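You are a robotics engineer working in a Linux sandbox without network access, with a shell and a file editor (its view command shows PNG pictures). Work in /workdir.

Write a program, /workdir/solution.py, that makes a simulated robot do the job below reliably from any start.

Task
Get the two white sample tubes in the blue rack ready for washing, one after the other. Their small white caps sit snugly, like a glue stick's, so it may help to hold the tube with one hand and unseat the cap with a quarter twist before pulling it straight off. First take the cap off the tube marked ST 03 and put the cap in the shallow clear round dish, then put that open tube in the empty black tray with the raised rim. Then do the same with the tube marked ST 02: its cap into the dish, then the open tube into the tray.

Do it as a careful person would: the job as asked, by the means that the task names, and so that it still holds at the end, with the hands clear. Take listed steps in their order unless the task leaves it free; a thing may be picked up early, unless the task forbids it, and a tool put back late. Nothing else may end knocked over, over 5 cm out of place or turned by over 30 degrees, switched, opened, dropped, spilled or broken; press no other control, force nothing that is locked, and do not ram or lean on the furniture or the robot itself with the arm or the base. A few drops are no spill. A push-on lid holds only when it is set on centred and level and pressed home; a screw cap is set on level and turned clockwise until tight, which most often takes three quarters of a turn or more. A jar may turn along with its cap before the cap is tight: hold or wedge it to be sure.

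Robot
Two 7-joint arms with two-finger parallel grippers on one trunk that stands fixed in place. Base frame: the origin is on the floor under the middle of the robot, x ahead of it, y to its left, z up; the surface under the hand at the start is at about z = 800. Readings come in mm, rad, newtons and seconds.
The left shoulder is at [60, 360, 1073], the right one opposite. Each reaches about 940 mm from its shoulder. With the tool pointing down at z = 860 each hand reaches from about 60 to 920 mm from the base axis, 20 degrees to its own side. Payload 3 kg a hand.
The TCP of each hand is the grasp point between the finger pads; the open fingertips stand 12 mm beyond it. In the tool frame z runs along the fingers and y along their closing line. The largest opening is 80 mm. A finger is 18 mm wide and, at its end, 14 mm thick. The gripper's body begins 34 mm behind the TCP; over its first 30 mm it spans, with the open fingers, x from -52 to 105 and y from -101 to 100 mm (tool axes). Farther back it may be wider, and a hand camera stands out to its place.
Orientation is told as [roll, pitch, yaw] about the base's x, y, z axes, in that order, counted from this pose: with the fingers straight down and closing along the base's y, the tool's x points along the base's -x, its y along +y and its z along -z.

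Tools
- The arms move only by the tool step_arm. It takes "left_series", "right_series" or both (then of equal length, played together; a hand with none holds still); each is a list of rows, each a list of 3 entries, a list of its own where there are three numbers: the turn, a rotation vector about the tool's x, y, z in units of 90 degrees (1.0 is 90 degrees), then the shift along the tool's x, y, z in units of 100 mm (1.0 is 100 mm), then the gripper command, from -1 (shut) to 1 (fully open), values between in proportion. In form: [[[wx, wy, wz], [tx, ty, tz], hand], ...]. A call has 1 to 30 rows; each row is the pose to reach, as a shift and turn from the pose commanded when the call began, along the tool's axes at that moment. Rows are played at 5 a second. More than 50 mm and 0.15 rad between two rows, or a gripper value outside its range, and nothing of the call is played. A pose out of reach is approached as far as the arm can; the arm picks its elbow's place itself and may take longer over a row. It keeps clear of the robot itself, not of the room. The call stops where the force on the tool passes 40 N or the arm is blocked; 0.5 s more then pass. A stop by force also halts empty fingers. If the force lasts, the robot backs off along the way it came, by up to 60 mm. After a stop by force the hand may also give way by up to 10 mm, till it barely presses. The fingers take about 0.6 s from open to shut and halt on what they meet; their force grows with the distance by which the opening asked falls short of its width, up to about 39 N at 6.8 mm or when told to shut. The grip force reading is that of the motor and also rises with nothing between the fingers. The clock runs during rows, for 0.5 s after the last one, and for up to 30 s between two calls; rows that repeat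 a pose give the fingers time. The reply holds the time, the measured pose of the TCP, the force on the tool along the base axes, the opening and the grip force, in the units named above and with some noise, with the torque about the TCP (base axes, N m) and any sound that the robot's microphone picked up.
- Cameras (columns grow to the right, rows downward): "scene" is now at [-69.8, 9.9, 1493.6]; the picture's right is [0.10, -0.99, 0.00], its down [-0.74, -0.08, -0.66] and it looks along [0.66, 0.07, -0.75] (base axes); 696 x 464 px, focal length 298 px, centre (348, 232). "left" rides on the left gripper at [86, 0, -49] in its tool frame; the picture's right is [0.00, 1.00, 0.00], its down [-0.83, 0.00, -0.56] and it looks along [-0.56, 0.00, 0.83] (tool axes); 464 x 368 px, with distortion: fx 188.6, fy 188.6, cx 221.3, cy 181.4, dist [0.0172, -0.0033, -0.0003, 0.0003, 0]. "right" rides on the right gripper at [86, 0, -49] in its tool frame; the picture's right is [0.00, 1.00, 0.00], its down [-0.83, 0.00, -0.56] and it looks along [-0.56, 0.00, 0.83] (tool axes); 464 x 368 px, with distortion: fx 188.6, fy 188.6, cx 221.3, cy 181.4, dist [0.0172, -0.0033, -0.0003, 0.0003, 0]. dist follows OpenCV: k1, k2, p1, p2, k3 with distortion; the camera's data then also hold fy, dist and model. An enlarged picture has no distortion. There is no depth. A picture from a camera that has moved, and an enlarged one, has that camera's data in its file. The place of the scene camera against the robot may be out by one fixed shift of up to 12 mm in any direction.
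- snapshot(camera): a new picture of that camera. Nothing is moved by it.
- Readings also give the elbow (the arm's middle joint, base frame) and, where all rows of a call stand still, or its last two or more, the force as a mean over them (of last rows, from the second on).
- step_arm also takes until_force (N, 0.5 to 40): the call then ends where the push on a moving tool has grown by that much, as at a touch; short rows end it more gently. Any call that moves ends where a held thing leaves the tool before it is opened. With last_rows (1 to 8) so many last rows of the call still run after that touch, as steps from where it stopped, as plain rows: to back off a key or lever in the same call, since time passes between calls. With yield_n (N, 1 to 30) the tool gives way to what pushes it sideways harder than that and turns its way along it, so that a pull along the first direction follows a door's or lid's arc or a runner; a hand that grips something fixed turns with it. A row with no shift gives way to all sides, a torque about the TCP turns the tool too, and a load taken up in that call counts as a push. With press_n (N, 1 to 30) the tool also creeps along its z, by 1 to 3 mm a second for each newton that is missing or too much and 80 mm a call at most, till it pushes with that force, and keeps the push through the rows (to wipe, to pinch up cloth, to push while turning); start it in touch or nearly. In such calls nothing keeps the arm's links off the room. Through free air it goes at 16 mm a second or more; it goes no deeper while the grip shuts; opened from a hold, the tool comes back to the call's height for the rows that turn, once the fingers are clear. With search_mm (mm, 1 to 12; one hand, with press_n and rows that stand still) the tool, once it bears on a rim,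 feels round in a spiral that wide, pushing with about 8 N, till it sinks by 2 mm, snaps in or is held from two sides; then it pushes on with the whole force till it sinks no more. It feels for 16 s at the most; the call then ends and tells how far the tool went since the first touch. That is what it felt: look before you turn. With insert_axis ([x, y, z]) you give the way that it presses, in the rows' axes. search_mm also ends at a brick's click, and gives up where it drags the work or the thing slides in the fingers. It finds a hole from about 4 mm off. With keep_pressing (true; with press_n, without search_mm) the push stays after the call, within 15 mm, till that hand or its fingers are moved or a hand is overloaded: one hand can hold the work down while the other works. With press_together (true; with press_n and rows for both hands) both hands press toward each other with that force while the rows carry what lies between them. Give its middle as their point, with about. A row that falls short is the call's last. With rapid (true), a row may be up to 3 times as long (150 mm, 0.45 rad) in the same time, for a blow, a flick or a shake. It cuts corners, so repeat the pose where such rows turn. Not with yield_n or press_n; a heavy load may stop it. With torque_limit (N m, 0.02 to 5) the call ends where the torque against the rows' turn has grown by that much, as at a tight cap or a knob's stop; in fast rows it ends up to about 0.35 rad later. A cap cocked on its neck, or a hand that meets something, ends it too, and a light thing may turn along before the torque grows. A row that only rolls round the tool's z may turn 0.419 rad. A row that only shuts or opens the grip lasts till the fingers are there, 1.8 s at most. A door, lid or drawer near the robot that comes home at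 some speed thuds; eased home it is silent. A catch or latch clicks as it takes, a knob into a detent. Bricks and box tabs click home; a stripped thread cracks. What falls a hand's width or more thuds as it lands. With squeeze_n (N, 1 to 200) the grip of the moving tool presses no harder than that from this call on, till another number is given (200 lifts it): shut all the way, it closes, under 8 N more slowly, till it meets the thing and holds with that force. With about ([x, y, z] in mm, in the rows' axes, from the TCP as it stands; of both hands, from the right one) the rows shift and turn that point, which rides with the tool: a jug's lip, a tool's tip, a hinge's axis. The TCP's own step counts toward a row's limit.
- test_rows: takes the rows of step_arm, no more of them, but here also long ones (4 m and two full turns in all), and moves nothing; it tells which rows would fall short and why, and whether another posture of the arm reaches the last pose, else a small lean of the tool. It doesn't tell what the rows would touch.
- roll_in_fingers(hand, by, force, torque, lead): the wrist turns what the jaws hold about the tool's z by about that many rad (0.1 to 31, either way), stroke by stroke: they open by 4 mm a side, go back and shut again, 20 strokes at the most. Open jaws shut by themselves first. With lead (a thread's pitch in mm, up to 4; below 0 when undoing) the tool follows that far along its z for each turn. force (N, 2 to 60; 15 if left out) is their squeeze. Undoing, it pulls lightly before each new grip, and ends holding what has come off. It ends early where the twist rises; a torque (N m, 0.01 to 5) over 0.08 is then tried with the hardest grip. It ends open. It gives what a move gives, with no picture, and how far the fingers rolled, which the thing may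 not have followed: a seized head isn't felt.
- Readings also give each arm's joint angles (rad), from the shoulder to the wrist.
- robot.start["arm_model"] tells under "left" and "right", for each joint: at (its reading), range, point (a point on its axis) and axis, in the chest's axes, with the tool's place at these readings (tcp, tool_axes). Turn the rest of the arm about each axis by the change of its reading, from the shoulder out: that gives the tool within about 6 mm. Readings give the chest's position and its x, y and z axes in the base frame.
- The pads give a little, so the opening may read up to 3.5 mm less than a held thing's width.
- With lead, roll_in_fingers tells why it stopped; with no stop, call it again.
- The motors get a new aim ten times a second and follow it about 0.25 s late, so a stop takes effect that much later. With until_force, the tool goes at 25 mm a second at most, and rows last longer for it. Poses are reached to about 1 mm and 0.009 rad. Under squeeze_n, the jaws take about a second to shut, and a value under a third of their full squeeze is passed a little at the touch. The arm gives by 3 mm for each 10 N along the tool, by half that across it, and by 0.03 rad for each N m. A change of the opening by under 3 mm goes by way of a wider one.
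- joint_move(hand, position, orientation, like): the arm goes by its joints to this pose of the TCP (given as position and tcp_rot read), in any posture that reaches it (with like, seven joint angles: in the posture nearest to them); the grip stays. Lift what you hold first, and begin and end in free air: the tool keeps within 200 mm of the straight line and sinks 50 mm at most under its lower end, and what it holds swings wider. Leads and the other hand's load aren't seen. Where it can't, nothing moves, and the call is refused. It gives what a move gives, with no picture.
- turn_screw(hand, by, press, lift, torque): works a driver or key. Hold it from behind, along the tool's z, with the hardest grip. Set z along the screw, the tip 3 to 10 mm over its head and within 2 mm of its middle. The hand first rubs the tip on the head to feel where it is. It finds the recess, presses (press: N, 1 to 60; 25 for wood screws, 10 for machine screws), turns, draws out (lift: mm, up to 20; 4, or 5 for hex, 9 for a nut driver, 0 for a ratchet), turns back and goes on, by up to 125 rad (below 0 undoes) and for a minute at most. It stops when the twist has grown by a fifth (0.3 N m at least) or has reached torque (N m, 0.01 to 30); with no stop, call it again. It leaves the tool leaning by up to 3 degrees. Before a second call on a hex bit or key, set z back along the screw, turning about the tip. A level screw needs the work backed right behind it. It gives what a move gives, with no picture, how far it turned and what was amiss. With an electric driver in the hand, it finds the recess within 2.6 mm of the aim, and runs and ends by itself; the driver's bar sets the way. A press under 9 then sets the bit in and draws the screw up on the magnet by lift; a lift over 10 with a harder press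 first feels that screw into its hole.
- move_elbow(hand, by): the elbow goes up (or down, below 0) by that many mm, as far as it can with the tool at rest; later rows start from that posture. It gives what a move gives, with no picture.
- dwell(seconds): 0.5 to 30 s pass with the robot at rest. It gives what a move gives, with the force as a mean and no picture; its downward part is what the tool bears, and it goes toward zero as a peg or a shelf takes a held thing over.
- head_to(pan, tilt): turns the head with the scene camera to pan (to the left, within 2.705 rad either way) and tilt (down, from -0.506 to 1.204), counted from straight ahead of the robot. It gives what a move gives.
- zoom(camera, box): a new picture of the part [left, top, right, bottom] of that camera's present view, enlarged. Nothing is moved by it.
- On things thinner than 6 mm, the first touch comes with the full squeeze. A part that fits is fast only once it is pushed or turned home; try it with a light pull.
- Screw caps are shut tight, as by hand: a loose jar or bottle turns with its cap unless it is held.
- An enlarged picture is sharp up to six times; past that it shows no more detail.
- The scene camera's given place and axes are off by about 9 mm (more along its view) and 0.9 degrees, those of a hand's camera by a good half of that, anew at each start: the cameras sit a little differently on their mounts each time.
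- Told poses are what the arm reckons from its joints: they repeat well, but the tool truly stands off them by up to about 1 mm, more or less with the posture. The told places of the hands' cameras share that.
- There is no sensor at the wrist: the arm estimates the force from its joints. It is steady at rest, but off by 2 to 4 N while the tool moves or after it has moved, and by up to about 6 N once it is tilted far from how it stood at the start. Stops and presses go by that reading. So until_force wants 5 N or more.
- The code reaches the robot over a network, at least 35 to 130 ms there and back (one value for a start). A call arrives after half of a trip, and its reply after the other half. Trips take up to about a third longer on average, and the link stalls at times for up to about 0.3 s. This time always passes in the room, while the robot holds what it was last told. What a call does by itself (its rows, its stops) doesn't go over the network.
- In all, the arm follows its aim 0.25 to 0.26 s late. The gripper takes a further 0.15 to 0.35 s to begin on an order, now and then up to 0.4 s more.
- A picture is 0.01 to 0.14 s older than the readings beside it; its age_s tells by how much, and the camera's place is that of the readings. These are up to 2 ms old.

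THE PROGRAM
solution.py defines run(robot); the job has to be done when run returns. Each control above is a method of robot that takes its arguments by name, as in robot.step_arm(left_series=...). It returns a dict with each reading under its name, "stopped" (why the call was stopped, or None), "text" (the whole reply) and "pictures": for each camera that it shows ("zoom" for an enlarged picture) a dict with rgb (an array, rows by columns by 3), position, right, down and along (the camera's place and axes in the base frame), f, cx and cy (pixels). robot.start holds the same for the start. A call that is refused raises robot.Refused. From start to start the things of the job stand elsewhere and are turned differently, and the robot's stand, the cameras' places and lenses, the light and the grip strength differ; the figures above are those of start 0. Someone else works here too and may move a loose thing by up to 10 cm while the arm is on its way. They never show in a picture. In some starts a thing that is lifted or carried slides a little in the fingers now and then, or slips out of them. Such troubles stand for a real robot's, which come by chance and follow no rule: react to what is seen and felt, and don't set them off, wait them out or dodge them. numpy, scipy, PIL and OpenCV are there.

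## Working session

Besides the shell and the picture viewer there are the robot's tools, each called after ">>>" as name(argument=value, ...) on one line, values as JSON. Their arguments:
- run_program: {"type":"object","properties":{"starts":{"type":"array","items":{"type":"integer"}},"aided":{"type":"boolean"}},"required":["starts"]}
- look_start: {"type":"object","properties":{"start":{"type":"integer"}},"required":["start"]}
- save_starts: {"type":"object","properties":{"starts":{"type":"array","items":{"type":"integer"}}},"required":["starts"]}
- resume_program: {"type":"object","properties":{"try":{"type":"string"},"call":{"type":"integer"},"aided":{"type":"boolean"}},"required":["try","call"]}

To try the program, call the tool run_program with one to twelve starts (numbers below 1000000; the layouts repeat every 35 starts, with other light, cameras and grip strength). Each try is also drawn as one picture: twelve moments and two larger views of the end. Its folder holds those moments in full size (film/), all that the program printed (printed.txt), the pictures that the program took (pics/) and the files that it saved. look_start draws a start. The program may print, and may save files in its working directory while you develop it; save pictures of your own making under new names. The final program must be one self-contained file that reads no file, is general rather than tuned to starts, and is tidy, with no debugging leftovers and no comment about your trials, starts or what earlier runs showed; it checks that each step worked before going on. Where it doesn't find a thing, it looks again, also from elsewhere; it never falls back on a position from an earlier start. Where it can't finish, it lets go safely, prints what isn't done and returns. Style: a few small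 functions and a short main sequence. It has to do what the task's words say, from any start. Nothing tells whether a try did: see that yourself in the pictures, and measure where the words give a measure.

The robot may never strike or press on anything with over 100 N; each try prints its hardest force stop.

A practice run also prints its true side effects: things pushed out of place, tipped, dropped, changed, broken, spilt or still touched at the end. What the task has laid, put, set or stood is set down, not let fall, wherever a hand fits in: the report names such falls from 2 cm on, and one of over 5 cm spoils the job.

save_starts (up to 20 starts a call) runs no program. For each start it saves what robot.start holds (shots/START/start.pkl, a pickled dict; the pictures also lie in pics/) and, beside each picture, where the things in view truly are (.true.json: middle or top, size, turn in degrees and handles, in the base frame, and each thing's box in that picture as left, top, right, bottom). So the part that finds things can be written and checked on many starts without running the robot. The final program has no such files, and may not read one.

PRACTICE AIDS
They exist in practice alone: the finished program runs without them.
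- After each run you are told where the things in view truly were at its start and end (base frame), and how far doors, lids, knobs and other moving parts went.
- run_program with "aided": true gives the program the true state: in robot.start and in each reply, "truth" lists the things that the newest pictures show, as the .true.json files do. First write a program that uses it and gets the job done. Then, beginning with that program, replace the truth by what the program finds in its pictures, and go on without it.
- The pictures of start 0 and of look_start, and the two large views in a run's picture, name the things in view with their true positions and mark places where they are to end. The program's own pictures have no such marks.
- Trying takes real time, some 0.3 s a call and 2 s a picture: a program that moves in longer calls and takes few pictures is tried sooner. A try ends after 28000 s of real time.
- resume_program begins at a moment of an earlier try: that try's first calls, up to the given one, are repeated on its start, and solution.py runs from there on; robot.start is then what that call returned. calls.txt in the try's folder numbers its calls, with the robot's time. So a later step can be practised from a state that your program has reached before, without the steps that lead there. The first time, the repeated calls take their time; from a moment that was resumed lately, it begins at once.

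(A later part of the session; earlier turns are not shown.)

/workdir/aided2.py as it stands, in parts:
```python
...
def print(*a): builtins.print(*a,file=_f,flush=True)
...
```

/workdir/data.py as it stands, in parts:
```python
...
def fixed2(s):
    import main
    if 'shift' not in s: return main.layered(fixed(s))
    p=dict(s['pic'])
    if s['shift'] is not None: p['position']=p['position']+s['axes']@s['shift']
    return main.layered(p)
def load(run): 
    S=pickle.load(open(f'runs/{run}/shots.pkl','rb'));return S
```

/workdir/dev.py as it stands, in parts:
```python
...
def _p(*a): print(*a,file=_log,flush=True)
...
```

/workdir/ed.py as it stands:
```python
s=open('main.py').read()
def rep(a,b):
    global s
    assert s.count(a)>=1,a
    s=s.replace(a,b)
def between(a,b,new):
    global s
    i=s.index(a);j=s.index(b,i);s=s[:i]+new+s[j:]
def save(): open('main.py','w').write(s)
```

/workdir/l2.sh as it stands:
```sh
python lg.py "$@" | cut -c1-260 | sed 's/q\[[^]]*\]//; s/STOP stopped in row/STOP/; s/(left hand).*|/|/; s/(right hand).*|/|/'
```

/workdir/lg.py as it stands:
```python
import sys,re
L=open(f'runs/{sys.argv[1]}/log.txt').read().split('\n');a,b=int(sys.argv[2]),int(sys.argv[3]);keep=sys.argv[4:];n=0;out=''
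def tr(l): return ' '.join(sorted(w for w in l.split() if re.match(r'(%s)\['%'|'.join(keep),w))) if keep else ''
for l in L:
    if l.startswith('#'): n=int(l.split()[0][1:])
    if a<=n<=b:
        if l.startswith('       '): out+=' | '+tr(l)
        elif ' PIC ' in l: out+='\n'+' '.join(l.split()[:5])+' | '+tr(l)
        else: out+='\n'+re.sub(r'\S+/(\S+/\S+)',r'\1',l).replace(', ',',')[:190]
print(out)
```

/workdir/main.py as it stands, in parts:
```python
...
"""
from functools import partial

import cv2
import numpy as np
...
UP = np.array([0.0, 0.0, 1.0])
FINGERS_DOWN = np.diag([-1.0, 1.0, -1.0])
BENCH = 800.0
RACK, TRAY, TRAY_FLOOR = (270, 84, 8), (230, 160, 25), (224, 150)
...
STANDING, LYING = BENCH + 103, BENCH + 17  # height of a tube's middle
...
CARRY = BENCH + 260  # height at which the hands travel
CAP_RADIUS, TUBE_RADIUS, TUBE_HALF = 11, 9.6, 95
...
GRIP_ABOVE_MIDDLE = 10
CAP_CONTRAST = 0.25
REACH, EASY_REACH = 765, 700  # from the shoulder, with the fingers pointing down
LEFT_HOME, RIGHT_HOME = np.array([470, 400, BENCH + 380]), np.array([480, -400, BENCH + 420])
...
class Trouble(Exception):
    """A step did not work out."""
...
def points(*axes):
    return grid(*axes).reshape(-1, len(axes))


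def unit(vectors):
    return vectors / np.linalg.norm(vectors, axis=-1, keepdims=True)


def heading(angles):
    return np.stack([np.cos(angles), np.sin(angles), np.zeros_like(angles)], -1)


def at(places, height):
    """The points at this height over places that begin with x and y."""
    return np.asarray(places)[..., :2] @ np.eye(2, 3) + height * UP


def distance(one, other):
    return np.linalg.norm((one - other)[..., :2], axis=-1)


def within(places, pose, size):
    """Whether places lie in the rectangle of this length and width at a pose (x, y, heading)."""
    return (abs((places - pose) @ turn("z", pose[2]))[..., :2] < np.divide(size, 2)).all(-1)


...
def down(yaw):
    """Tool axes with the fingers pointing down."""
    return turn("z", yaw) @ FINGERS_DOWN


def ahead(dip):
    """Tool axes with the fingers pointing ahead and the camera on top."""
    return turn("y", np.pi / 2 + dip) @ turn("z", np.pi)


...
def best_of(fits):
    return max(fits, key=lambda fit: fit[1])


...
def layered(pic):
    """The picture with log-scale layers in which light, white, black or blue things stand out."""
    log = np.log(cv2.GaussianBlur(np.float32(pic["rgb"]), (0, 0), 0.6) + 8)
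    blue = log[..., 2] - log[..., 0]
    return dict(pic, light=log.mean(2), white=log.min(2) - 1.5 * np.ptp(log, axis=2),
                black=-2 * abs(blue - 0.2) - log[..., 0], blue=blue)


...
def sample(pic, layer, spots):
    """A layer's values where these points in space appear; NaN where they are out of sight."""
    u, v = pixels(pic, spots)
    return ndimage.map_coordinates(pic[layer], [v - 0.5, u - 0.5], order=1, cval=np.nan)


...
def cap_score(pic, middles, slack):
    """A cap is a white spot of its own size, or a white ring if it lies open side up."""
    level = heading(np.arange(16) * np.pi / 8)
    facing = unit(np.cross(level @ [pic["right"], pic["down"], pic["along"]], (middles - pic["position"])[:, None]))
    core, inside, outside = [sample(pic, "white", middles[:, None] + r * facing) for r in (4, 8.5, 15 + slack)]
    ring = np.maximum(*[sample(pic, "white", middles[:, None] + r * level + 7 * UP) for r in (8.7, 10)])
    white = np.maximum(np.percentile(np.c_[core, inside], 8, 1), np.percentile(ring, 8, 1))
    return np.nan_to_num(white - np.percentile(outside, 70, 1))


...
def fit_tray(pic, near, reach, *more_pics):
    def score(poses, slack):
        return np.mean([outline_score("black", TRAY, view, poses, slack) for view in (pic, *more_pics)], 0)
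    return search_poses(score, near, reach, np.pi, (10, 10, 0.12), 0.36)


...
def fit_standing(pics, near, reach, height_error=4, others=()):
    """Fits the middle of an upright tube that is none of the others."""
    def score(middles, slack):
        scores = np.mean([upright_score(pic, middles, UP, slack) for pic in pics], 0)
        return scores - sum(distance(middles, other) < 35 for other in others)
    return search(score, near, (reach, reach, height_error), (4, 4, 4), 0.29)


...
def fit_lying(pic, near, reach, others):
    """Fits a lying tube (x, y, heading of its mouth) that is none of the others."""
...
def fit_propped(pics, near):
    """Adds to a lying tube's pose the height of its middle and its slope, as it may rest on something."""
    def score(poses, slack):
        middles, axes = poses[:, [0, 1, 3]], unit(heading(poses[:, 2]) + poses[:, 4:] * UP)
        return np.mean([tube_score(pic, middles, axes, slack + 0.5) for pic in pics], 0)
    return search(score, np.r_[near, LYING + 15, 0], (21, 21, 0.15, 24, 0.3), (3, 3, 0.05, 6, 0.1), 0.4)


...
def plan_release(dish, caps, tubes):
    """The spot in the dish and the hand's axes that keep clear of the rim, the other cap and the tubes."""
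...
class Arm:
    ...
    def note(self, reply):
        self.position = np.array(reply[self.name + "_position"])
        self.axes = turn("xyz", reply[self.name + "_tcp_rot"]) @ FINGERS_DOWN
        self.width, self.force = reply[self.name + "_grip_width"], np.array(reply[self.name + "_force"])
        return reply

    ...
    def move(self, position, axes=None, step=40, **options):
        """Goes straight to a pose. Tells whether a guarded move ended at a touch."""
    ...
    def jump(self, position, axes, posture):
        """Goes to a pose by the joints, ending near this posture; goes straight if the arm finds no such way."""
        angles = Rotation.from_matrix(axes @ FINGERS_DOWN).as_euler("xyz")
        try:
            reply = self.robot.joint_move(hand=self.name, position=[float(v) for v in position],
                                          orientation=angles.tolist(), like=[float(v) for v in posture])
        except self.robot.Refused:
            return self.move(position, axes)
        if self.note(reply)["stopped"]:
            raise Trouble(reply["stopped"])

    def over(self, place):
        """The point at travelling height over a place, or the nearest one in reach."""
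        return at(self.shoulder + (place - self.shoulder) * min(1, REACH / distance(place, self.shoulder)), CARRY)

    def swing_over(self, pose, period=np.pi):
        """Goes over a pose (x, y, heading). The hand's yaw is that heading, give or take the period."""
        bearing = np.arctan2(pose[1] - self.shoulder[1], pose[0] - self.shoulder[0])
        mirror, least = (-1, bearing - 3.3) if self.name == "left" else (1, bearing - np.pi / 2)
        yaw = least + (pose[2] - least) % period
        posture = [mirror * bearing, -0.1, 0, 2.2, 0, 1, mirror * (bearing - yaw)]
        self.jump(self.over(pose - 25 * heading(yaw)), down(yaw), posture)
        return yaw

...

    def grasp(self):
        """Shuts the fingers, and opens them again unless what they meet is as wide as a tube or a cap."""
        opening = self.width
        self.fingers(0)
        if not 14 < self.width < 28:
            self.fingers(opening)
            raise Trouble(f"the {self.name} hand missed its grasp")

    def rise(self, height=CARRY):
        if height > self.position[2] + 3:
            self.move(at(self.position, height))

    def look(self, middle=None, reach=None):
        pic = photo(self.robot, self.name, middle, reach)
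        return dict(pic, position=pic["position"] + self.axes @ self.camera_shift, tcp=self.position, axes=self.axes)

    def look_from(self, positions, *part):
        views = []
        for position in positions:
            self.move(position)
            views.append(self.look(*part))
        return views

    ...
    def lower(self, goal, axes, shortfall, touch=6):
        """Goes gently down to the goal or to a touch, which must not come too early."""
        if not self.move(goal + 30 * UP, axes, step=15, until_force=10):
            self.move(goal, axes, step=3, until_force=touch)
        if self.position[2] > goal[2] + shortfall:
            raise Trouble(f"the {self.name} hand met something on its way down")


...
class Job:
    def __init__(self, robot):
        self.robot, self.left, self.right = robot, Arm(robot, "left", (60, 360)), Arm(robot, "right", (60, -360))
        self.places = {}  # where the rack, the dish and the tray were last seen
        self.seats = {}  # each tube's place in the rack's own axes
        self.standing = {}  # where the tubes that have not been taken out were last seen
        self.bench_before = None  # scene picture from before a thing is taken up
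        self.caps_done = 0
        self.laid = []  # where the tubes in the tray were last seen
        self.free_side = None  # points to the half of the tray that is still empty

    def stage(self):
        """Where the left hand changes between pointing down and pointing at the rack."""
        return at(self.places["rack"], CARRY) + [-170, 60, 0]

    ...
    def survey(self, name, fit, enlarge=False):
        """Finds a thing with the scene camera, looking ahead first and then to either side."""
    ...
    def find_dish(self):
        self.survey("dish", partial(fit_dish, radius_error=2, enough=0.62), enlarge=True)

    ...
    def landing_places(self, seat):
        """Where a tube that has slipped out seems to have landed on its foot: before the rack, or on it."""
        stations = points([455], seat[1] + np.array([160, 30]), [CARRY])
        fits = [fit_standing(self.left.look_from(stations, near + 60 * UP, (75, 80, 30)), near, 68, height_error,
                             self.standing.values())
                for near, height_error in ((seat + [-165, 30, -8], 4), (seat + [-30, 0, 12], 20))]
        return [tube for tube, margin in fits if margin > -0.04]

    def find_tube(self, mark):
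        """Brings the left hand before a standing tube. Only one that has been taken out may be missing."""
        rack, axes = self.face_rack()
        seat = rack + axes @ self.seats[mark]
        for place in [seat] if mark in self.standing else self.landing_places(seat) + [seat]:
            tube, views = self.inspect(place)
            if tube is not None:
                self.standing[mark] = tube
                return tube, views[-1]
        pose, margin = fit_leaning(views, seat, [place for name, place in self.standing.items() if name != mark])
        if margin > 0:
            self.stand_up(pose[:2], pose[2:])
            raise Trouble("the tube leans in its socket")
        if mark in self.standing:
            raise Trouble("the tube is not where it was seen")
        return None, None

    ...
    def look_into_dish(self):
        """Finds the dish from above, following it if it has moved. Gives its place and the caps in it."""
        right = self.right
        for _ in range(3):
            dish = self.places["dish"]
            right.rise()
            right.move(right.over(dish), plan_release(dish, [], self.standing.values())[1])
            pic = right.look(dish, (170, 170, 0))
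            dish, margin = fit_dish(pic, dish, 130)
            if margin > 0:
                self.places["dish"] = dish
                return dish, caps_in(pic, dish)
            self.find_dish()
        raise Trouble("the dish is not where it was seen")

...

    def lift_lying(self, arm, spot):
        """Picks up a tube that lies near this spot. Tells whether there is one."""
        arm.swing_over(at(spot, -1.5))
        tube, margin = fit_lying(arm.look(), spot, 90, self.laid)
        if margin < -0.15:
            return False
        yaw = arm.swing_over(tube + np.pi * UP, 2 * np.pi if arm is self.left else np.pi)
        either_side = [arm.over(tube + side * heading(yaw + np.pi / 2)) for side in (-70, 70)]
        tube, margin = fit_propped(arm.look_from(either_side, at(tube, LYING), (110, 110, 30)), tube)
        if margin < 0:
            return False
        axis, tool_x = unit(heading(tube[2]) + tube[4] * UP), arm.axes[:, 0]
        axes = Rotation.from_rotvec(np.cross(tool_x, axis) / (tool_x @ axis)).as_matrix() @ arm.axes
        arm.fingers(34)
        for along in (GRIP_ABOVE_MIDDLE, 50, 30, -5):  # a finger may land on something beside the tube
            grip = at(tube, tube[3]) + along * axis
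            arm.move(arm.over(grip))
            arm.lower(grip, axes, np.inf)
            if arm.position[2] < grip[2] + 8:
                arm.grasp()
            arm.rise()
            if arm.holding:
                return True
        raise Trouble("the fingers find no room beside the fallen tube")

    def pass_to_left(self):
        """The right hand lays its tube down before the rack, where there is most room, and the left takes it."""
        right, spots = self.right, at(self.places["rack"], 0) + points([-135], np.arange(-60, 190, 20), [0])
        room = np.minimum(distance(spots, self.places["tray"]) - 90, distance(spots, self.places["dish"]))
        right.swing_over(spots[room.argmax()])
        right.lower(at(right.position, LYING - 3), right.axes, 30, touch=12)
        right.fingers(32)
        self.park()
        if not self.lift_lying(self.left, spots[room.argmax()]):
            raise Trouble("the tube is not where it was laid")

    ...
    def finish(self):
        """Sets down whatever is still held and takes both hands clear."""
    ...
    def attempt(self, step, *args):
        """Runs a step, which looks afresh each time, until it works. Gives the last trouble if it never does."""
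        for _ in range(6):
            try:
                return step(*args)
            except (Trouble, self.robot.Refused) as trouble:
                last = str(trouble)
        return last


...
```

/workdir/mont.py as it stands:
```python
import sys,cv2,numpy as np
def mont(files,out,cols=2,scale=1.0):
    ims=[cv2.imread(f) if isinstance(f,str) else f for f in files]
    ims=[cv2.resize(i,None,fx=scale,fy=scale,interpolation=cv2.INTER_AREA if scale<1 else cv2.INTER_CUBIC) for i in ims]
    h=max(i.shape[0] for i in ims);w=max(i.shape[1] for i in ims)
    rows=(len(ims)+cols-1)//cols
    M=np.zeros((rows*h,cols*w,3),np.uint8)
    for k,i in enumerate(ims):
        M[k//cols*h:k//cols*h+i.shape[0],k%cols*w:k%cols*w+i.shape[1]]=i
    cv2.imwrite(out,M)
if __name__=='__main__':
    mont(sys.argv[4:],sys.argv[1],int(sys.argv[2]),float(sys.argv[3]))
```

```bash
cd /workdir && grep -h "grasp/fingers" runs/0[45]*/log.txt | sed 's/.* \(left\|right\) \([a-z_]*\)\/grasp.* w \([0-9.]*\) .*/\2 \3/' | sort -k1,1 -k2,2n | awk '{a[$1]=a[$1]" "$2} END{for(k in a){n=split(a[k],v," ");print k,n,v[1],v[2],v[3],"...",v[n-4],v[n-3],v[n-2],v[n-1],v[n]}}'
cat > e.py <<'E'
from ed import *
rep('''    """The picture with log-scale layers in which light, white, black or blue things stand out."""''','''    """The picture with log-scale layers in which things of one colour stand out; "pale" allows for bluish shade."""''')
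rep('''                black=-2 * abs(blue - 0.2) - log[..., 0], blue=blue)''','''                pale=log.min(2) + 2 * np.minimum(blue, 0.1), black=-2 * abs(blue - 0.2) - log[..., 0], blue=blue)''')
rep('[sample(pic, "white", middles[:, None] + r * facing)','[sample(pic, "pale", middles[:, None] + r * facing)')
rep('[sample(pic, "white", middles[:, None] + r * level + 7 * UP)','[sample(pic, "pale", middles[:, None] + r * level + 7 * UP)')
rep('CAP_CONTRAST = 0.25','CAP_CONTRAST = 0.3')
rep('from functools import partial\n','from functools import partial\nfrom itertools import cycle\n')
rep('''        self.free_side = None  # points to the half of the tray that is still empty
''','''        self.free_side = None  # points to the half of the tray that is still empty
        self.side_steps = cycle(points((0, -40), (0, -40), [0]))  # so that glare in the dish differs between looks
''')
rep('right.move(right.over(dish), plan_release(dish, [], self.standing.values())[1])','right.move(right.over(dish + next(self.side_steps)), plan_release(dish, [], self.standing.values())[1])')
between('''        stations = points([455]''','''    def find_tube''','''        stations, fits = points([455], seat[1] + np.array([160, 30]), [CARRY]), []
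        for near, height_error in ((seat + [-165, 30, -8], 4), (seat + [-30, 0, 12], 20)):
            views = self.left.look_from(stations, near + 60 * UP, (75, 80, 30))
            fits.append(best_of(fit_standing(views, part, 24, height_error, self.standing.values())
                                for part in near + points((-46, 0, 46), (-46, 0, 46), [0])))
        return [tube for tube, margin in fits if margin > -0.04]

''')
between('    def lift_lying(','    def pass_to_left','''    def roll_clear(self, arm, middle, axis, tray):
        """Pushes a lying tube away from the tray's wall by its foot, which stands higher than the rim."""
        foot, across = middle - (TUBE_HALF - 5) * axis, unit(np.cross(UP, axis))
        inward = across * np.sign(across @ (tray - middle))
        arm.fingers(70)
        arm.move(arm.over(foot))
        arm.lower(at(foot, BENCH + TRAY[2] + 15), arm.axes, 5)
        arm.move(arm.position + inward * (65 if within(middle, tray, TRAY_FLOOR) else -65), until_force=10)
        arm.rise()

    def grasp_lying(self, arm, middle, axis, tray):
        """Takes a lying tube at a place where there is room for both fingers."""
        tool_x, fingers = arm.axes[:, 0], points((-11, 11), (-32, 32), [0]) @ arm.axes.T
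        axes = Rotation.from_rotvec(np.cross(tool_x, axis) / (tool_x @ axis)).as_matrix() @ arm.axes
        grips = [grip for grip in middle + np.outer((GRIP_ABOVE_MIDDLE, 50, 30, -5), axis)
                 if within(grip + fingers, tray, TRAY_FLOOR).all() or not within(grip + fingers, tray, TRAY[:2]).any()]
        if not grips:
            self.roll_clear(arm, middle, axis, tray)
        for grip in grips:
            arm.fingers(34)
            arm.move(arm.over(grip))
            arm.lower(grip, axes, np.inf)
            if arm.position[2] < grip[2] + 8:
                arm.grasp(widest=18.8)
                return arm.rise()
            arm.rise()
        raise Trouble("the fingers find no room beside the fallen tube")

    def lift_lying(self, arm, spot):
        """Picks up a tube that lies near this spot. Tells whether there is one."""
        arm.swing_over(at(spot, -1.5))
        pic = arm.look()
        tube, margin = fit_lying(pic, spot, 90, self.laid)
        if margin < -0.15:
            return False
        yaw = arm.swing_over(tube + np.pi * UP, 2 * np.pi if arm is self.left else np.pi)
        either_side = [arm.over(tube + side * heading(yaw + np.pi / 2)) for side in (-70, 70)]
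        tube, margin = fit_propped(arm.look_from(either_side, at(tube, LYING), (110, 110, 30)), tube)
        if margin > 0:
            tray, _ = fit_tray(pic, self.places["tray"], 60)
            self.grasp_lying(arm, at(tube, tube[3]), unit(heading(tube[2]) + tube[4] * UP), tray)
        return margin > 0

''')
rep('    def grasp(self):','    def grasp(self, widest=28):')
rep('if not 14 < self.width < 28:','if not 14 < self.width < widest:')
rep('for _ in range(6):\n            try:','for _ in range(8):\n            try:')
save()
E
python3 e.py; for s in 156 157 161; do grep "CAL" runs/053_start$s/log.txt; done; grep "^#1\(28\|29\|30\) " runs/053_start161/log.txt | cut -c1-120;  grep "^#2\(4[6-9]\|5[0-9]\) .* left " runs/053_start157/log.txt | cut -c1-200
python3 - <<'E'
from data import *
from main import *
for r,seat in(('052_start128',[732.,-175,903]),):
  S=load(r)
  for i in [i for i in range(len(S)-3) if all(S[i+k]['path'][-2:]==['landing_places','look_from'] for k in range(4))]:
    print(r,i,[(t.round().tolist(),round(float(m),2)) for t,m in [fit_standing([fixed2(S[i]),fixed2(S[i+1])],p,24) for p in np.array(seat)+[-165,30,-8]+points((-46,0,46),(-46,0,46),[0])]])
E
```

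```text
twist_off 106 22.4 22.7 22.7 ... 23.7 23.7 23.8 23.8 23.8
pick_up_tube 6 16.8 16.8 16.8 ... 16.8 16.8 17.1 17.4 17.4
lift_lying 24 16.2 16.6 16.8 ... 17.6 17.6 17.7 19.5 24.5
grip_tube 212 16.8 16.9 16.9 ... 19.4 19.4 19.4 19.4 19.4
   CAL left [ 0.625 -3.75  -0.25 ]
   CAL right [ 0.875 -1.     4.5  ]
   CAL left [ 1.125 -4.25   0.   ]
   CAL right [-1.75  -6.625  5.875]
   CAL left [-3.375  2.875  3.375]
   CAL right [-1.75   1.5    2.875]
#128 169.6 left park/park_left/leave_rack  [555.4, -166.0, 1059.8] F [-0.4, -1.0, 1.3] w 0.0 29.1 q[1.0,0.4,-0.0,1.9,-2.
#129 171.3 left park/park_left/leave_rack  [510.8, -9.1, 1061.1] F [0.6, -0.2, 2.1] w 0.0 29.1 q[0.8,-0.0,-0.1,2.3,-1.7,
#130 174.3 left park/park_left/jump joint_move [470.1, 400.3, 1179.8] F [-0.5, -0.5, -0.8] w 0.0 29.0 q[-0.1,-0.5,-0.0,2
#246 353.2 left park/park_left/jump joint_move [469.9, 400.0, 1179.6] F [-0.8, 0.0, -0.5] w 50.3 0.1 q[-0.1,-0.5,-0.0,2.3,-0.0,1.3,-1.6] 
#249 357.3 left lift_lying/swing_over/jump joint_move [349.7, -165.4, 1059.6] F [-0.8, 0.3, 1.1] w 50.3 0.1 q[1.1,0.2,0.0,1.9,0.0,1.1,-0.4] 
#250 PIC 64 left take_tube/pick_up_tube/lift_lying tube[395,352,817]/-68/94 dish[474,30,807]/-134/0 tube[360,-133,814]/163/94 cap[491,21,812]/-91/0 cap[460,56,817]/-157/142 rack[630,-16,819]/-90/0
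#251 363.2 left lift_lying/swing_over/jump joint_move [358.8, -158.5, 1060.3] F [-0.9, -0.2, -0.3] w 50.3 0.1 q[2.3,0.8,-1.6,1.8,0.9,1.4,2.1] 
#252 364.2 left pick_up_tube/lift_lying/look_from  [429.0, -133.3, 1060.0] F [0.1, 0.3, 0.4] w 50.3 0.0 q[2.1,0.8,-1.5,1.8,0.8,1.4,2.0] 
#253 PIC 65 left pick_up_tube/lift_lying/look_from tube[395,352,817]/-68/94 dish[474,30,807]/-134/0 tube[360,-133,814]/163/94 cap[491,21,812]/-91/0 cap[460,56,817]/-157/142 rack[630,-16,819]/-90/0
#255 365.8 left pick_up_tube/lift_lying/look_from  [289.4, -132.7, 1058.9] F [0.4, 0.4, 0.1] w 50.3 0.1 q[2.5,1.0,-1.8,2.0,1.0,1.5,2.0] 
#256 PIC 66 left pick_up_tube/lift_lying/look_from tube[395,352,817]/-68/94 dish[474,30,807]/-134/0 tube[360,-133,814]/163/94 cap[491,21,812]/-91/0 cap[460,56,817]/-157/142 rack[630,-16,819]/-90/0
#258 371.5 left pick_up_tube/lift_lying/fingers  [289.0, -133.2, 1059.2] F [0.8, 1.0, -0.1] w 34.3 0.0 q[2.5,1.0,-1.8,2.0,1.0,1.5,2.0] 
#259 372.5 left take_tube/pick_up_tube/lift_lying  [363.3, -143.1, 1060.0] F [-0.6, 0.6, 0.1] w 34.3 0.1 q[2.3,1.0,-1.7,1.9,1.0,1.5,2.0] 
052_start128 14 [([504.0, -212.0, 892.0], -0.27), ([545.0, -130.0, 899.0], -0.24), ([497.0, -89.0, 892.0], -0.26), ([569.0, -178.0, 899.0], -0.23), ([554.0, -128.0, 891.0], -0.04), ([591.0, -90.0, 899.0], -0.24), ([626.0, -167.0, 894.0], -0.17), ([626.0, -162.0, 897.0], -0.16), ([606.0, -96.0, 891.0], -0.07)]
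```

```bash
cd /workdir && python3 - <<'E'
import pickle
d=pickle.load(open('shots/0/start.pkl','rb'));m=d['arm_model']
for h in m:
    if h in('left','right'):
        print(h,{k:(v if k!='joints' else [j['range'] for j in v]) for k,v in m[h].items()} if isinstance(m[h],dict) else m[h])
E
grep -h "refused" runs/0[345]*/log.txt | sed 's/\[.*//' | sort | uniq -c; for f in $(grep -l refused runs/0[345]*/log.txt); do echo $f; grep -v "^      " $f | grep -m1 -B4 refused | grep "^#.* left " | tail -1 | cut -c1-200; done
cat > exp.py <<'E'

def run(robot):
    job=Job(robot);l=job.left;l.grip=-1
    def tr(name,p,ax,like):
        try:
            r=robot.joint_move(hand='left',position=[float(v) for v in p],orientation=Rotation.from_matrix(ax@FINGERS_DOWN).as_euler('xyz').tolist(),**({'like':like} if like else {}));l.note(r);print(name,'ok',r['left_joint angles']);return True
        except robot.Refused as e: print(name,'refused',e)
    H=(LEFT_HOME,down(-1.5),[-0.1,-0.3,0,2.1,0,1.3,-1.6])
    if tr('home',*H): return
    l.move(l.position+[100,0,0])
    if tr('home2',*H): return
    l.move(l.position+[100,0,0])
    if tr('home3',*H): return
E
cat main.py exp.py dev.py > solution.py
```

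```text
left {'at': [0.39026, -0.17209, 0.08971, 1.94814, 0.01588, 1.3638, 0.47456], 'range': [[-2.86234, 2.86234], [-1.72788, 1.72788], [-2.86234, 2.86234], [0.10472, 3.03687], [-2.86234, 2.86234], [-0.57596, 3.12414], [-3.64774, 2.07694]], 'point': [[60.0, 360.0, 0.0], [60.0, 360.0, 0.0], [9.9, 380.6, 311.3], [82.0, 343.0, 325.4], [430.6, 162.0, 327.6], [430.6, 162.0, 327.6], [508.9, 121.6, 220.7]], 'axis': [[0.0, 0.0, -1.0], [0.3805, 0.9248, 0.0], [0.1584, -0.0652, -0.9852], [0.4606, 0.8875, 0.0153], [-0.8703, 0.4481, 0.2045], [0.4577, 0.8891, -0.0003], [-0.0008, 0.0007, 1.0]], 'slides': [False, False, False, False, False, False, False], 'tcp': [509.0, 121.6, 120.7], 'tool_axes': [[-1.0, 0.0009, -0.0008], [0.0009, 1.0, -0.0007], [0.0008, -0.0007, -1.0]]}
right {'at': [0.09721, 0.04259, 0.04485, 1.7298, -0.00192, 1.36939, 0.14242], 'range': [[-2.86234, 2.86234], [-1.72788, 1.72788], [-2.86234, 2.86234], [0.10472, 3.03687], [-2.86234, 2.86234], [-0.57596, 3.12414], [-3.64774, 2.07694]], 'point': [[60.0, -360.0, 0.0], [60.0, -360.0, 0.0], [73.4, -358.7, 315.7], [155.0, -347.0, 312.2], [543.8, -291.5, 316.1], [543.8, -291.5, 316.1], [630.9, -279.0, 209.1]], 'axis': [[0.0, 0.0, 1.0], [-0.0971, 0.9953, 0.0], [0.0424, 0.0041, 0.9991], [-0.1415, 0.9899, 0.0019], [0.9698, 0.139, -0.2003], [-0.1419, 0.9899, 0.0], [-0.0003, -0.0001, -1.0]], 'slides': [False, False, False, False, False, False, False], 'tcp': [630.8, -279.0, 109.1], 'tool_axes': [[-1.0, 0.0001, 0.0003], [0.0001, 1.0, -0.0001], [-0.0003, -0.0001, -1.0]]}
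     15 TROUBLE refused joint_move it found no way there; nothing moved 
runs/035_start88/log.txt
runs/043_start117/log.txt
#270 PIC 70 left put_tube/take_tube/pick_up_tube tube[413,268,817]/-81/94 dish[507,-497,807]/-37/0 tube[558,-213,814]/37/93 rack[634,-69,819]/-89/0 cap[524,-492,812]/-91/0 cap[496,-494,812]/-135/0
runs/045_start128/log.txt
runs/049_start128/log.txt
runs/053_start157/log.txt
#263 388.1 left pick_up_tube/lift_lying/rise  [363.5, -142.4, 1060.3] F [1.5, 0.9, -0.5] w 17.4 27.2 q[2.2,1.0,-1.6,1.8,0.9,1.5,2.0] 
```

>>> resume_program(try="053_start157", call=263, aided=true)

```text
start 157: the program ran to its end; ended at 396 s after 3 calls; force stops 0; side effects: tube is still touched; picture: runs/054_start157/film.png
truly, at the start (base frame, mm): sample tube middle [634.0, -114.0, 903.0], turned -105.0 degrees; petri dish middle [474.0, 26.0, 807.0], turned -136.0 degrees; black tube tray top [410.0, 315.0, 802.0], turned -68.0 degrees; sample tube middle [634.0, -48.0, 903.0], turned -80.0 degrees; tube cap middle [634.0, -114.0, 995.0], turned -105.0 degrees; tube cap middle [634.0, -48.0, 995.0], turned -80.0 degrees; tester power switch middle [836.0, -253.0, 891.0], turned to -0.0 degrees (shut 0.0, open 18.0); blue tube rack middle [630.0, -15.0, 819.0], turned -90.0 degrees; green test button middle [838.0, -410.0, 890.0], slid to -0.0 (shut 0.0, open 4.0)
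truly, at the end (base frame, mm): sample tube middle [395.0, 352.0, 817.0], turned -68.0 degrees; petri dish middle [474.0, 30.0, 807.0], turned -134.0 degrees; black tube tray top [410.0, 315.0, 802.0], turned -68.0 degrees; sample tube middle [471.0, 389.0, 1180.0], turned 5.0 degrees; black tube tray middle [410.0, 315.0, 812.0], turned -68.0 degrees; grey rock core middle [645.0, -451.0, 809.0], turned -90.0 degrees
truly, parts that move: tester power switch turns from 0 (shut) to 18 (open) degrees: -0 at the start, -0 to -0 on the way, -0 at the end; green test button slides from 0 (shut) to 4 (open) mm: -0 at the start, -0 to -0 on the way, -0 at the end; tester lid turns from 0 (shut) to 100 (open) degrees: -0 at the start, -0 to -0 on the way, -0 at the end; vent valve turns from 0 (shut) to 90 (open) degrees: 0 at the start, 0 to 0 on the way, 0 at the end
home refused it found no way there; nothing moved
home2 ok [-0.07, -0.466, -0.024, 2.262, -0.009, 1.344, -1.587]
```

```bash
cd /workdir && cat > e.py <<'E'
from ed import *
rep('''        except self.robot.Refused:
            return self.move(position, axes)
''','''        except self.robot.Refused:
            if self.position[0] > 450:
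                return self.move(position, axes)
            self.move(self.position + [100, 0, 0])  # near the trunk the arm lacks room to unfold
            return self.jump(position, axes, posture)
''')
between('    def swing_over(','        posture = [mirror','''    def swing_over(self, pose, either_way=True):
        """Goes over a pose (x, y, heading). The hand's yaw is that heading or, if allowed, the opposite one."""
        bearing = np.arctan2(pose[1] - self.shoulder[1], pose[0] - self.shoulder[0])
        mirror, least = (-1, -3.3 if either_way else -3.93) if self.name == "left" else (1, -np.pi / 2)
        yaw = bearing + least + (pose[2] - bearing - least) % (np.pi if either_way else 2 * np.pi)
''')
rep('2 * np.pi if arm is self.left else np.pi)','either_way=arm is self.right)')
rep('if margin > -0.04]','if margin > -0.06]')
save()
E
python3 e.py; cat > exp.py <<'E'

def run(robot):
    job=Job(robot)
    k=min(CFG,key=lambda k:abs(k-robot.start['t']));cl,cr,st,laid,mark=CFG[k]
    job.left.camera_shift=np.array(cl);job.right.camera_shift=np.array(cr);_truth.update(left=np.array(cl),right=np.array(cr))
    job.survey('rack',fit_rack);job.find_dish()
    job.seats={'ST 03':np.array([-99.,0,0]),'ST 02':np.array([-33.,0,0])}
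    job.standing={'ST 02':np.array(st,float)} if st else {}
    def _nws(*a):
        return [at(t['centre'],812)+[20,10,0] for t in robot.snapshot(camera='scene')['truth'] if t['name']=='sample tube' and t['centre'][2]<860 and not any(distance(np.array(t['centre']),l)<25 for l in job.laid)]
    globals()['new_white_spots']=_nws
    if laid: job.laid=[np.array(laid)];job.free_side=np.array([10,-28.,0])
    print(job.attempt(job.put_tube,mark));job.finish()
CFG={251:([0.625,-3.75,-.25],[.875,-1,4.5],[685,-100,903],None,'ST 03'),
174:([-3.375,2.875,3.375],[-1.75,1.5,2.875],[686,-100,903],None,'ST 03'),
353:([1.125,-4.25,0],[-1.75,-6.625,5.875],None,[395,352,.4],'ST 02')}
E
cat main.py exp.py dev.py > solution.py
```

```text
(no output)
```

>>> resume_program(try="053_start156", call=177, aided=true)

```text
start 156: the program ran to its end; ended at 505 s after 175 calls; force stops 0; side effects: none; picture: runs/055_start156/film.png
truly, at the start (base frame, mm): sample tube middle [684.0, -164.0, 903.0], turned -105.0 degrees; petri dish middle [729.0, -335.0, 807.0], turned -176.0 degrees; black tube tray top [459.0, 148.0, 802.0], turned 79.0 degrees; sample tube middle [684.0, -98.0, 903.0], turned -80.0 degrees; tube cap middle [684.0, -164.0, 995.0], turned -105.0 degrees; tube cap middle [684.0, -98.0, 995.0], turned -80.0 degrees; crust crumb middle [734.0, 298.0, 804.0], turned 28.0 degrees; black tube tray middle [459.0, 148.0, 812.0], turned 79.0 degrees; tester power switch middle [886.0, -303.0, 891.0], turned to -0.0 degrees (shut 0.0, open 18.0)
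truly, at the end (base frame, mm): sample tube middle [461.0, 178.0, 817.0], turned 96.0 degrees; petri dish middle [729.0, -336.0, 807.0], turned -176.0 degrees; black tube tray top [458.0, 145.0, 802.0], turned 80.0 degrees; sample tube middle [685.0, -100.0, 903.0], turned -80.0 degrees; tube cap middle [685.0, -100.0, 995.0], turned -80.0 degrees; crust crumb middle [669.0, 287.0, 804.0], turned -37.0 degrees; crust crumb middle [655.0, 259.0, 804.0], turned -71.0 degrees; crust crumb middle [704.0, 371.0, 804.0], turned 0.0 degrees; crust crumb middle [707.0, 415.0, 804.0], turned -38.0 degrees
truly, parts that move: tester power switch turns from 0 (shut) to 18 (open) degrees: -0 at the start, -0 to -0 on the way, -0 at the end; green test button slides from 0 (shut) to 4 (open) mm: -0 at the start, -0 to -0 on the way, -0 at the end; tester lid turns from 0 (shut) to 100 (open) degrees: -0 at the start, -0 to -0 on the way, -0 at the end; vent valve turns from 0 (shut) to 90 (open) degrees: 0 at the start, 0 to 0 on the way, 0 at the end
None
```

>>> resume_program(try="053_start161", call=130, aided=true)

```text
start 161: the program ran to its end; ended at 433 s after 188 calls; force stops 0; side effects: none; picture: runs/056_start161/film.png
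truly, at the start (base frame, mm): sample tube middle [684.0, -164.0, 903.0], turned -105.0 degrees; petri dish middle [434.0, -248.0, 807.0], turned -24.0 degrees; black tube tray top [451.0, 35.0, 802.0], turned 21.0 degrees; sample tube middle [684.0, -98.0, 903.0], turned -80.0 degrees; tube cap middle [684.0, -164.0, 995.0], turned -105.0 degrees; tube cap middle [684.0, -98.0, 995.0], turned -80.0 degrees; black tube tray middle [451.0, 35.0, 812.0], turned 21.0 degrees; blue tube rack middle [680.0, -65.0, 819.0], turned -90.0 degrees; crust crumb middle [669.0, 287.0, 804.0], turned -37.0 degrees
truly, at the end (base frame, mm): sample tube middle [425.0, 32.0, 817.0], turned 22.0 degrees; petri dish middle [434.0, -248.0, 807.0], turned -24.0 degrees; black tube tray top [449.0, 37.0, 802.0], turned 21.0 degrees; sample tube middle [686.0, -100.0, 903.0], turned -80.0 degrees; tube cap middle [686.0, -100.0, 995.0], turned -80.0 degrees; tube cap middle [422.0, -247.0, 812.0], turned -135.0 degrees
truly, parts that move: tester power switch turns from 0 (shut) to 18 (open) degrees: -0 at the start, -0 to -0 on the way, -0 at the end; green test button slides from 0 (shut) to 4 (open) mm: -0 at the start, -0 to -0 on the way, -0 at the end; tester lid turns from 0 (shut) to 100 (open) degrees: -0 at the start, -0 to -0 on the way, -0 at the end; vent valve turns from 0 (shut) to 90 (open) degrees: 0 at the start, 0 to 0 on the way, 0 at the end
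None
```

>>> resume_program(try="053_start157", call=246, aided=true)

```text
start 157: the program ran to its end; ended at 470 s after 88 calls; force stops 0; side effects: none; picture: runs/057_start157/film.png
truly, at the start (base frame, mm): sample tube middle [634.0, -114.0, 903.0], turned -105.0 degrees; petri dish middle [474.0, 26.0, 807.0], turned -136.0 degrees; black tube tray top [410.0, 315.0, 802.0], turned -68.0 degrees; sample tube middle [634.0, -48.0, 903.0], turned -80.0 degrees; tube cap middle [634.0, -114.0, 995.0], turned -105.0 degrees; tube cap middle [634.0, -48.0, 995.0], turned -80.0 degrees; tester power switch middle [836.0, -253.0, 891.0], turned to -0.0 degrees (shut 0.0, open 18.0); blue tube rack middle [630.0, -15.0, 819.0], turned -90.0 degrees; green test button middle [838.0, -410.0, 890.0], slid to -0.0 (shut 0.0, open 4.0)
truly, at the end (base frame, mm): sample tube middle [395.0, 352.0, 817.0], turned -68.0 degrees; petri dish middle [474.0, 30.0, 807.0], turned -134.0 degrees; black tube tray top [410.0, 315.0, 802.0], turned -68.0 degrees; sample tube middle [423.0, 285.0, 817.0], turned -76.0 degrees; black tube tray middle [410.0, 315.0, 812.0], turned -68.0 degrees; grey rock core middle [645.0, -451.0, 809.0], turned -90.0 degrees
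truly, parts that move: tester power switch turns from 0 (shut) to 18 (open) degrees: -0 at the start, -0 to -0 on the way, -0 at the end; green test button slides from 0 (shut) to 4 (open) mm: -0 at the start, -0 to -0 on the way, -0 at the end; tester lid turns from 0 (shut) to 100 (open) degrees: -0 at the start, -0 to -0 on the way, -0 at the end; vent valve turns from 0 (shut) to 90 (open) degrees: 0 at the start, 0 to 0 on the way, 0 at the end
None
```

```bash
cd /workdir; for r in 055_start156 056_start161 057_start157; do echo $r; sh l2.sh $r 1 400 tube tray | grep "roll_clear\|grasp\|TROUBLE\|STOP\|propped\|CRASH" | cut -c1-210 | head -24; done
```

```text
055_start156
   FIT fit_propped [529.69,226.88,-0.27,815.88,-0.01] 0.27
#63 319.0 left roll_clear/fingers  [513.9,159.5,1060.2] F [-0.5,2.4,0.0] w 70.6 0.1   | tray[458,145,812]/80/0 tube[528,229,817]/77/92 tube[685,-100,903]/-80/0
#64 320.1 left grasp_lying/roll_clear  [442.5,251.2,1059.7] F [0.0,2.4,0.2] w 70.6 0.1   | tray[458,145,812]/80/0 tube[528,229,817]/77/92 tube[685,-100,903]/-80/0
#65 328.2 left roll_clear/lower  [443.4,251.1,869.8] F [0.2,2.0,3.1] w 70.6 0.1   | tray[458,145,812]/80/0 tube[528,229,817]/77/92 tube[685,-100,903]/-80/0
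#66 330.8 left roll_clear/lower  [443.3,251.2,840.4] F [1.9,0.9,0.7] w 70.6 0.1   | tray[458,145,812]/80/0 tube[528,229,817]/77/92 tube[685,-100,903]/-80/0
#67 333.9 left grasp_lying/roll_clear  [460.5,313.8,840.3] F [1.2,-0.8,2.9] w 70.6 0.1   | tray[458,145,812]/80/0 tube[537,252,817]/70/92 tube[685,-100,903]/-80/0
#68 335.7 left roll_clear/rise  [460.1,314.4,1059.2] F [0.1,2.6,-0.5] w 70.6 0.2   | tray[458,145,812]/80/0 tube[537,252,817]/70/92 tube[685,-100,903]/-80/0
TROUBLE the fingers find no room beside the fallen tube
   FIT fit_propped [537.19,250.38,5.77,816.25,-0.03] 0.2
#110 391.8 left roll_clear/fingers  [506.3,189.1,1059.1] F [1.0,0.4,1.7] w 70.6 0.1   | tray[458,145,812]/80/0 tube[537,252,817]/70/92 tube[685,-100,903]/-80/0
#111 393.0 left grasp_lying/roll_clear  [458.3,294.0,1059.8] F [1.8,1.6,1.6] w 70.6 0.2   | tray[458,145,812]/80/0 tube[537,252,817]/70/92 tube[685,-100,903]/-80/0
#112 401.1 left roll_clear/lower  [458.2,294.9,870.3] F [1.7,1.4,2.5] w 70.6 0.0   | tray[458,145,812]/80/0 tube[537,252,817]/70/92 tube[685,-100,903]/-80/0
#113 403.8 left roll_clear/lower  [459.2,294.3,839.8] F [0.8,1.9,0.7] w 70.6 0.0   | tray[458,145,812]/80/0 tube[537,252,817]/70/92 tube[685,-100,903]/-80/0
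#114 407.0 left grasp_lying/roll_clear  [490.9,350.7,840.0] F [0.1,-0.3,0.4] w 70.6 0.0   | tray[458,145,812]/80/0 tube[550,272,817]/55/92 tube[685,-100,903]/-80/0
#115 408.7 left roll_clear/rise  [490.1,351.7,1059.8] F [0.6,-0.4,1.3] w 70.6 0.0   | tray[458,145,812]/80/0 tube[550,272,817]/55/92 tube[685,-100,903]/-80/0
TROUBLE the fingers find no room beside the fallen tube
   FIT fit_propped [549.94,269.38,5.53,818.88,-0.04] 0.18
#157 465.6 left grasp_lying/fingers  [506.1,222.1,1059.0] F [1.1,1.5,1.1] w 34.6 0.0   | tray[458,145,812]/80/0 tube[550,272,817]/55/92 tube[685,-100,903]/-80/0
#158 466.6 left lift_lying/grasp_lying  [556.8,262.0,1060.3] F [1.2,0.9,1.5] w 34.6 0.1   | tray[458,145,812]/80/0 tube[550,272,817]/55/92 tube[685,-100,903]/-80/0
#159 475.6 left grasp_lying/lower  [558.2,263.7,847.9] F [0.8,1.4,2.0] w 34.6 0.1   | tray[458,145,812]/80/0 tube[550,272,817]/55/92 tube[685,-100,903]/-80/0
#160 478.1 left grasp_lying/lower  [557.5,262.4,819.2] F [-1.1,1.0,1.8] w 34.6 0.1   | tray[458,145,812]/80/0 tube[550,272,817]/55/92 tube[685,-100,903]/-80/0
#161 479.5 left grasp/fingers  [557.4,262.8,819.2] F [0.3,1.1,1.6] w 17.4 21.9   | tray[458,145,812]/80/0 tube[549,271,817]/54/92 tube[685,-100,903]/-80/0
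#162 481.4 left grasp_lying/rise  [557.2,263.0,1059.7] F [0.8,2.4,1.0] w 17.4 22.1   | tray[458,145,812]/80/0 tube[549,271,1058]/54/92 tube[685,-100,903]/-80/0
#171 498.0 left lay_tube/lower  [482.2,174.5,819.2] F [0.3,1.7,2.2] w 16.8 21.7  STOP 11 | tray[458,145,812]/80/0 tube[461,178,817]/90/94 tube[685,-100,903]/-
056_start161
   FIT fit_propped [544.56,-17.75,2.09,827.5,-0.19] 0.43
#69 247.4 left roll_clear/fingers  [603.1,14.3,1059.7] F [-0.4,-0.2,-0.4] w 69.6 0.0   | tray[450,37,812]/21/0 tube[544,-19,830]/40/101 tube[686,-100,903]/-80/0
#70 248.5 left grasp_lying/roll_clear  [588.6,-94.0,1060.0] F [0.7,-0.9,-0.1] w 69.6 0.0   | tray[450,37,812]/21/0 tube[544,-19,830]/40/101 tube[686,-100,903]/-80/0
#71 256.6 left roll_clear/lower  [587.6,-95.9,869.5] F [0.0,-1.3,0.8] w 69.6 0.1   | tray[450,37,812]/21/0 tube[544,-19,830]/40/101 tube[686,-100,903]/-80/0
#72 259.2 left roll_clear/lower  [588.0,-94.4,840.3] F [-0.1,-0.7,0.6] w 69.6 0.0   | tray[450,37,812]/21/0 tube[544,-19,830]/40/101 tube[686,-100,903]/-80/0
#73 262.3 left grasp_lying/roll_clear  [531.9,-126.6,840.8] F [0.3,0.7,1.0] w 69.6 0.1   | tray[450,37,812]/21/0 tube[528,-26,830]/22/101 tube[686,-100,903]/-80/0
#74 264.1 left roll_clear/rise  [531.7,-127.2,1059.4] F [-0.7,-1.0,0.7] w 69.6 0.1   | tray[450,37,812]/21/0 tube[528,-26,830]/22/101 tube[686,-100,903]/-80/0
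TROUBLE the fingers find no room beside the fallen tube
   FIT fit_propped [528.81,-25.31,1.74,826.0,-0.17] 0.39
#116 319.7 left roll_clear/fingers  [596.9,-15.8,1059.9] F [-0.2,0.2,-1.1] w 69.6 0.1   | tray[450,37,812]/21/0 tube[528,-26,830]/22/101 tube[686,-100,903]/-80/0
#117 320.9 left grasp_lying/roll_clear  [543.6,-113.0,1060.3] F [0.9,-0.4,-1.5] w 69.6 0.1   | tray[450,37,812]/21/0 tube[528,-26,830]/22/101 tube[686,-100,903]/-80/0
#118 329.0 left roll_clear/lower  [543.4,-112.7,869.9] F [-1.8,-0.6,1.4] w 69.6 0.1   | tray[450,37,812]/21/0 tube[528,-26,830]/22/101 tube[686,-100,903]/-80/0
#119 331.6 left roll_clear/lower  [543.2,-112.8,840.0] F [-0.1,-0.7,0.9] w 69.6 0.1   | tray[450,37,812]/21/0 tube[528,-26,830]/22/101 tube[686,-100,903]/-80/0
#120 334.7 left grasp_lying/roll_clear  [479.4,-123.8,839.7] F [0.4,-1.1,-0.4] w 69.6 0.1   | tray[449,38,812]/21/0 tube[507,-39,830]/8/102 tube[686,-100,903]/-80/0
#121 336.4 left roll_clear/rise  [479.3,-124.0,1060.4] F [-0.5,0.8,1.0] w 69.6 0.1   | tray[449,38,812]/21/0 tube[510,-45,839]/-15/79 tube[686,-100,903]/-80/0
TROUBLE the fingers find no room beside the fallen tube
   FIT fit_propped [511.19,-44.5,1.47,838.38,0.2] 0.34
#169 396.9 left grasp_lying/fingers  [578.9,-63.4,1059.1] F [0.2,0.7,-0.2] w 33.6 0.1   | tray[449,38,812]/21/0 tube[510,-45,839]/-15/79 tube[686,-100,903]/-80/0
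#170 398.1 left lift_lying/grasp_lying  [514.5,-14.7,1059.7] F [-0.5,-0.1,0.4] w 33.6 0.0   | tray[449,38,812]/21/0 tube[510,-45,839]/-15/79 tube[686,-100,903]/-80/0
#171 406.0 left grasp_lying/lower  [512.8,-14.7,874.1] F [-0.2,-0.3,0.8] w 33.6 0.0   | tray[449,38,812]/21/0 tube[510,-45,839]/-15/79 tube[686,-100,903]/-80/0
#172 408.6 left grasp_lying/lower  [514.4,-15.2,844.8] F [-0.3,-0.8,1.4] w 33.6 0.0   | tray[449,38,812]/21/0 tube[510,-45,839]/-15/79 tube[686,-100,903]/-80/0
#173 409.9 left grasp/fingers  [514.4,-15.1,844.7] F [-0.5,-0.8,1.4] w 17.2 38.8   | tray[449,38,812]/21/0 tube[511,-45,839]/-15/79 tube[686,-100,903]/-80/0
#174 411.7 left grasp_lying/rise  [513.9,-15.1,1060.8] F [-0.9,-1.5,-1.2] w 17.2 38.9   | tray[449,38,812]/21/0 tube[511,-45,1055]/-15/79 tube[686,-100,903]/-80/0
057_start157
   FIT fit_propped [363.12,-132.06,4.72,814.75,-0.08] 0.37
#69 430.7 left grasp_lying/fingers  [289.8,-133.6,1059.6] F [-1.2,-0.4,-0.2] w 34.3 0.2   | tube[360,-133,814]/163/94 tube[395,352,817]/-68/94
#70 431.7 left lift_lying/grasp_lying  [363.3,-142.5,1060.2] F [-0.5,1.0,0.1] w 34.3 0.0   | tube[360,-133,814]/163/94 tube[395,352,817]/-68/94
#71 441.0 left grasp_lying/lower  [362.2,-142.4,843.7] F [-0.6,0.0,0.1] w 34.3 0.0   | tube[360,-133,814]/163/94 tube[395,352,817]/-68/94
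#72 443.6 left grasp_lying/lower  [363.6,-141.7,814.5] F [0.2,0.5,0.4] w 34.3 0.1   | tube[360,-133,814]/163/94 tube[395,352,817]/-68/94
#73 445.0 left grasp/fingers  [363.8,-141.7,814.5] F [0.5,0.4,0.1] w 17.4 26.9   | tube[363,-133,814]/167/94 tube[395,352,817]/-68/94
#74 447.0 left grasp_lying/rise  [362.4,-142.2,1059.6] F [0.6,0.4,-1.8] w 17.4 27.1   | tube[362,-133,1060]/167/94 tube[395,352,817]/-68/94
```

```bash
cd /workdir && cp main.py main_v11.py; cat fault_cap.py; cat > fault_mix.py <<'E'

_rng=np.random.default_rng();_which=int(_rng.integers(2));_cnt={};_kind=_rng.choice(['rack','way','way','cap'])
def _drop(l,w=21):
    _cnt[0]=1;_p('TROUBLE injected drop',_kind,_which,l.position)
    l.fingers(w);l.fingers(w);l.fingers(0)
    if not l.holding: raise Trouble('left the tool')
_lr=Job.leave_rack
def _lr2(s):
    l=s.left
    if l.holding and len(s.laid)==_which and not _cnt and _kind=='rack':
        f=_rng.uniform(.1,2);st=s.stage();a=np.r_[st[0]+45,l.position[1:]]
        l.move(l.position+min(f,1)*(a-l.position),step=25)
        if f>1: l.move(a+(f-1)*(st-a),ahead(.5*(f-1)))
        _drop(l)
    return _lr(s)
Job.leave_rack=_lr2
_ot=Job.over_tray
def _ot2(s,tray):
    l=s.left
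    if len(s.laid)==_which and not _cnt and _kind=='way':
        f=_rng.uniform(0,.6);l.swing_over(tray+at(s.stage()-tray,0)*f+[0,0,_rng.uniform(-.5,.5)]);_drop(l,24)
    return _ot(s,tray)
Job.over_tray=_ot2
_lc=Job.lower_cap
def _lc2(s):
    r=s.right
    if s.caps_done==_which and not _cnt and _kind=='cap':
        r.move(r.position+at(s.places['dish']-r.position,0)*_rng.uniform(.4,1));_drop(r,40)
    return _lc(s)
Job.lower_cap=_lc2
E
cat main.py dev.py fault_mix.py > solution.py
```

```text
_rng=np.random.default_rng()
_od=Job.lower_cap;_cnt={}
def _od2(s):
    n=s.caps_done
    if n not in _cnt and n==1:
        _cnt[n]=1;r=s.right;f=_rng.uniform(.6,1)
        r.move(r.position+f*(at(s.places['dish'],CARRY)-r.position));_p('TROUBLE injected drop',r.position)
        r.fingers(30);r.play(20*UP,0*UP,1);r.fingers(0)
        if not r.holding: raise Trouble('left the tool')
    return _od(s)
Job.lower_cap=_od2
```

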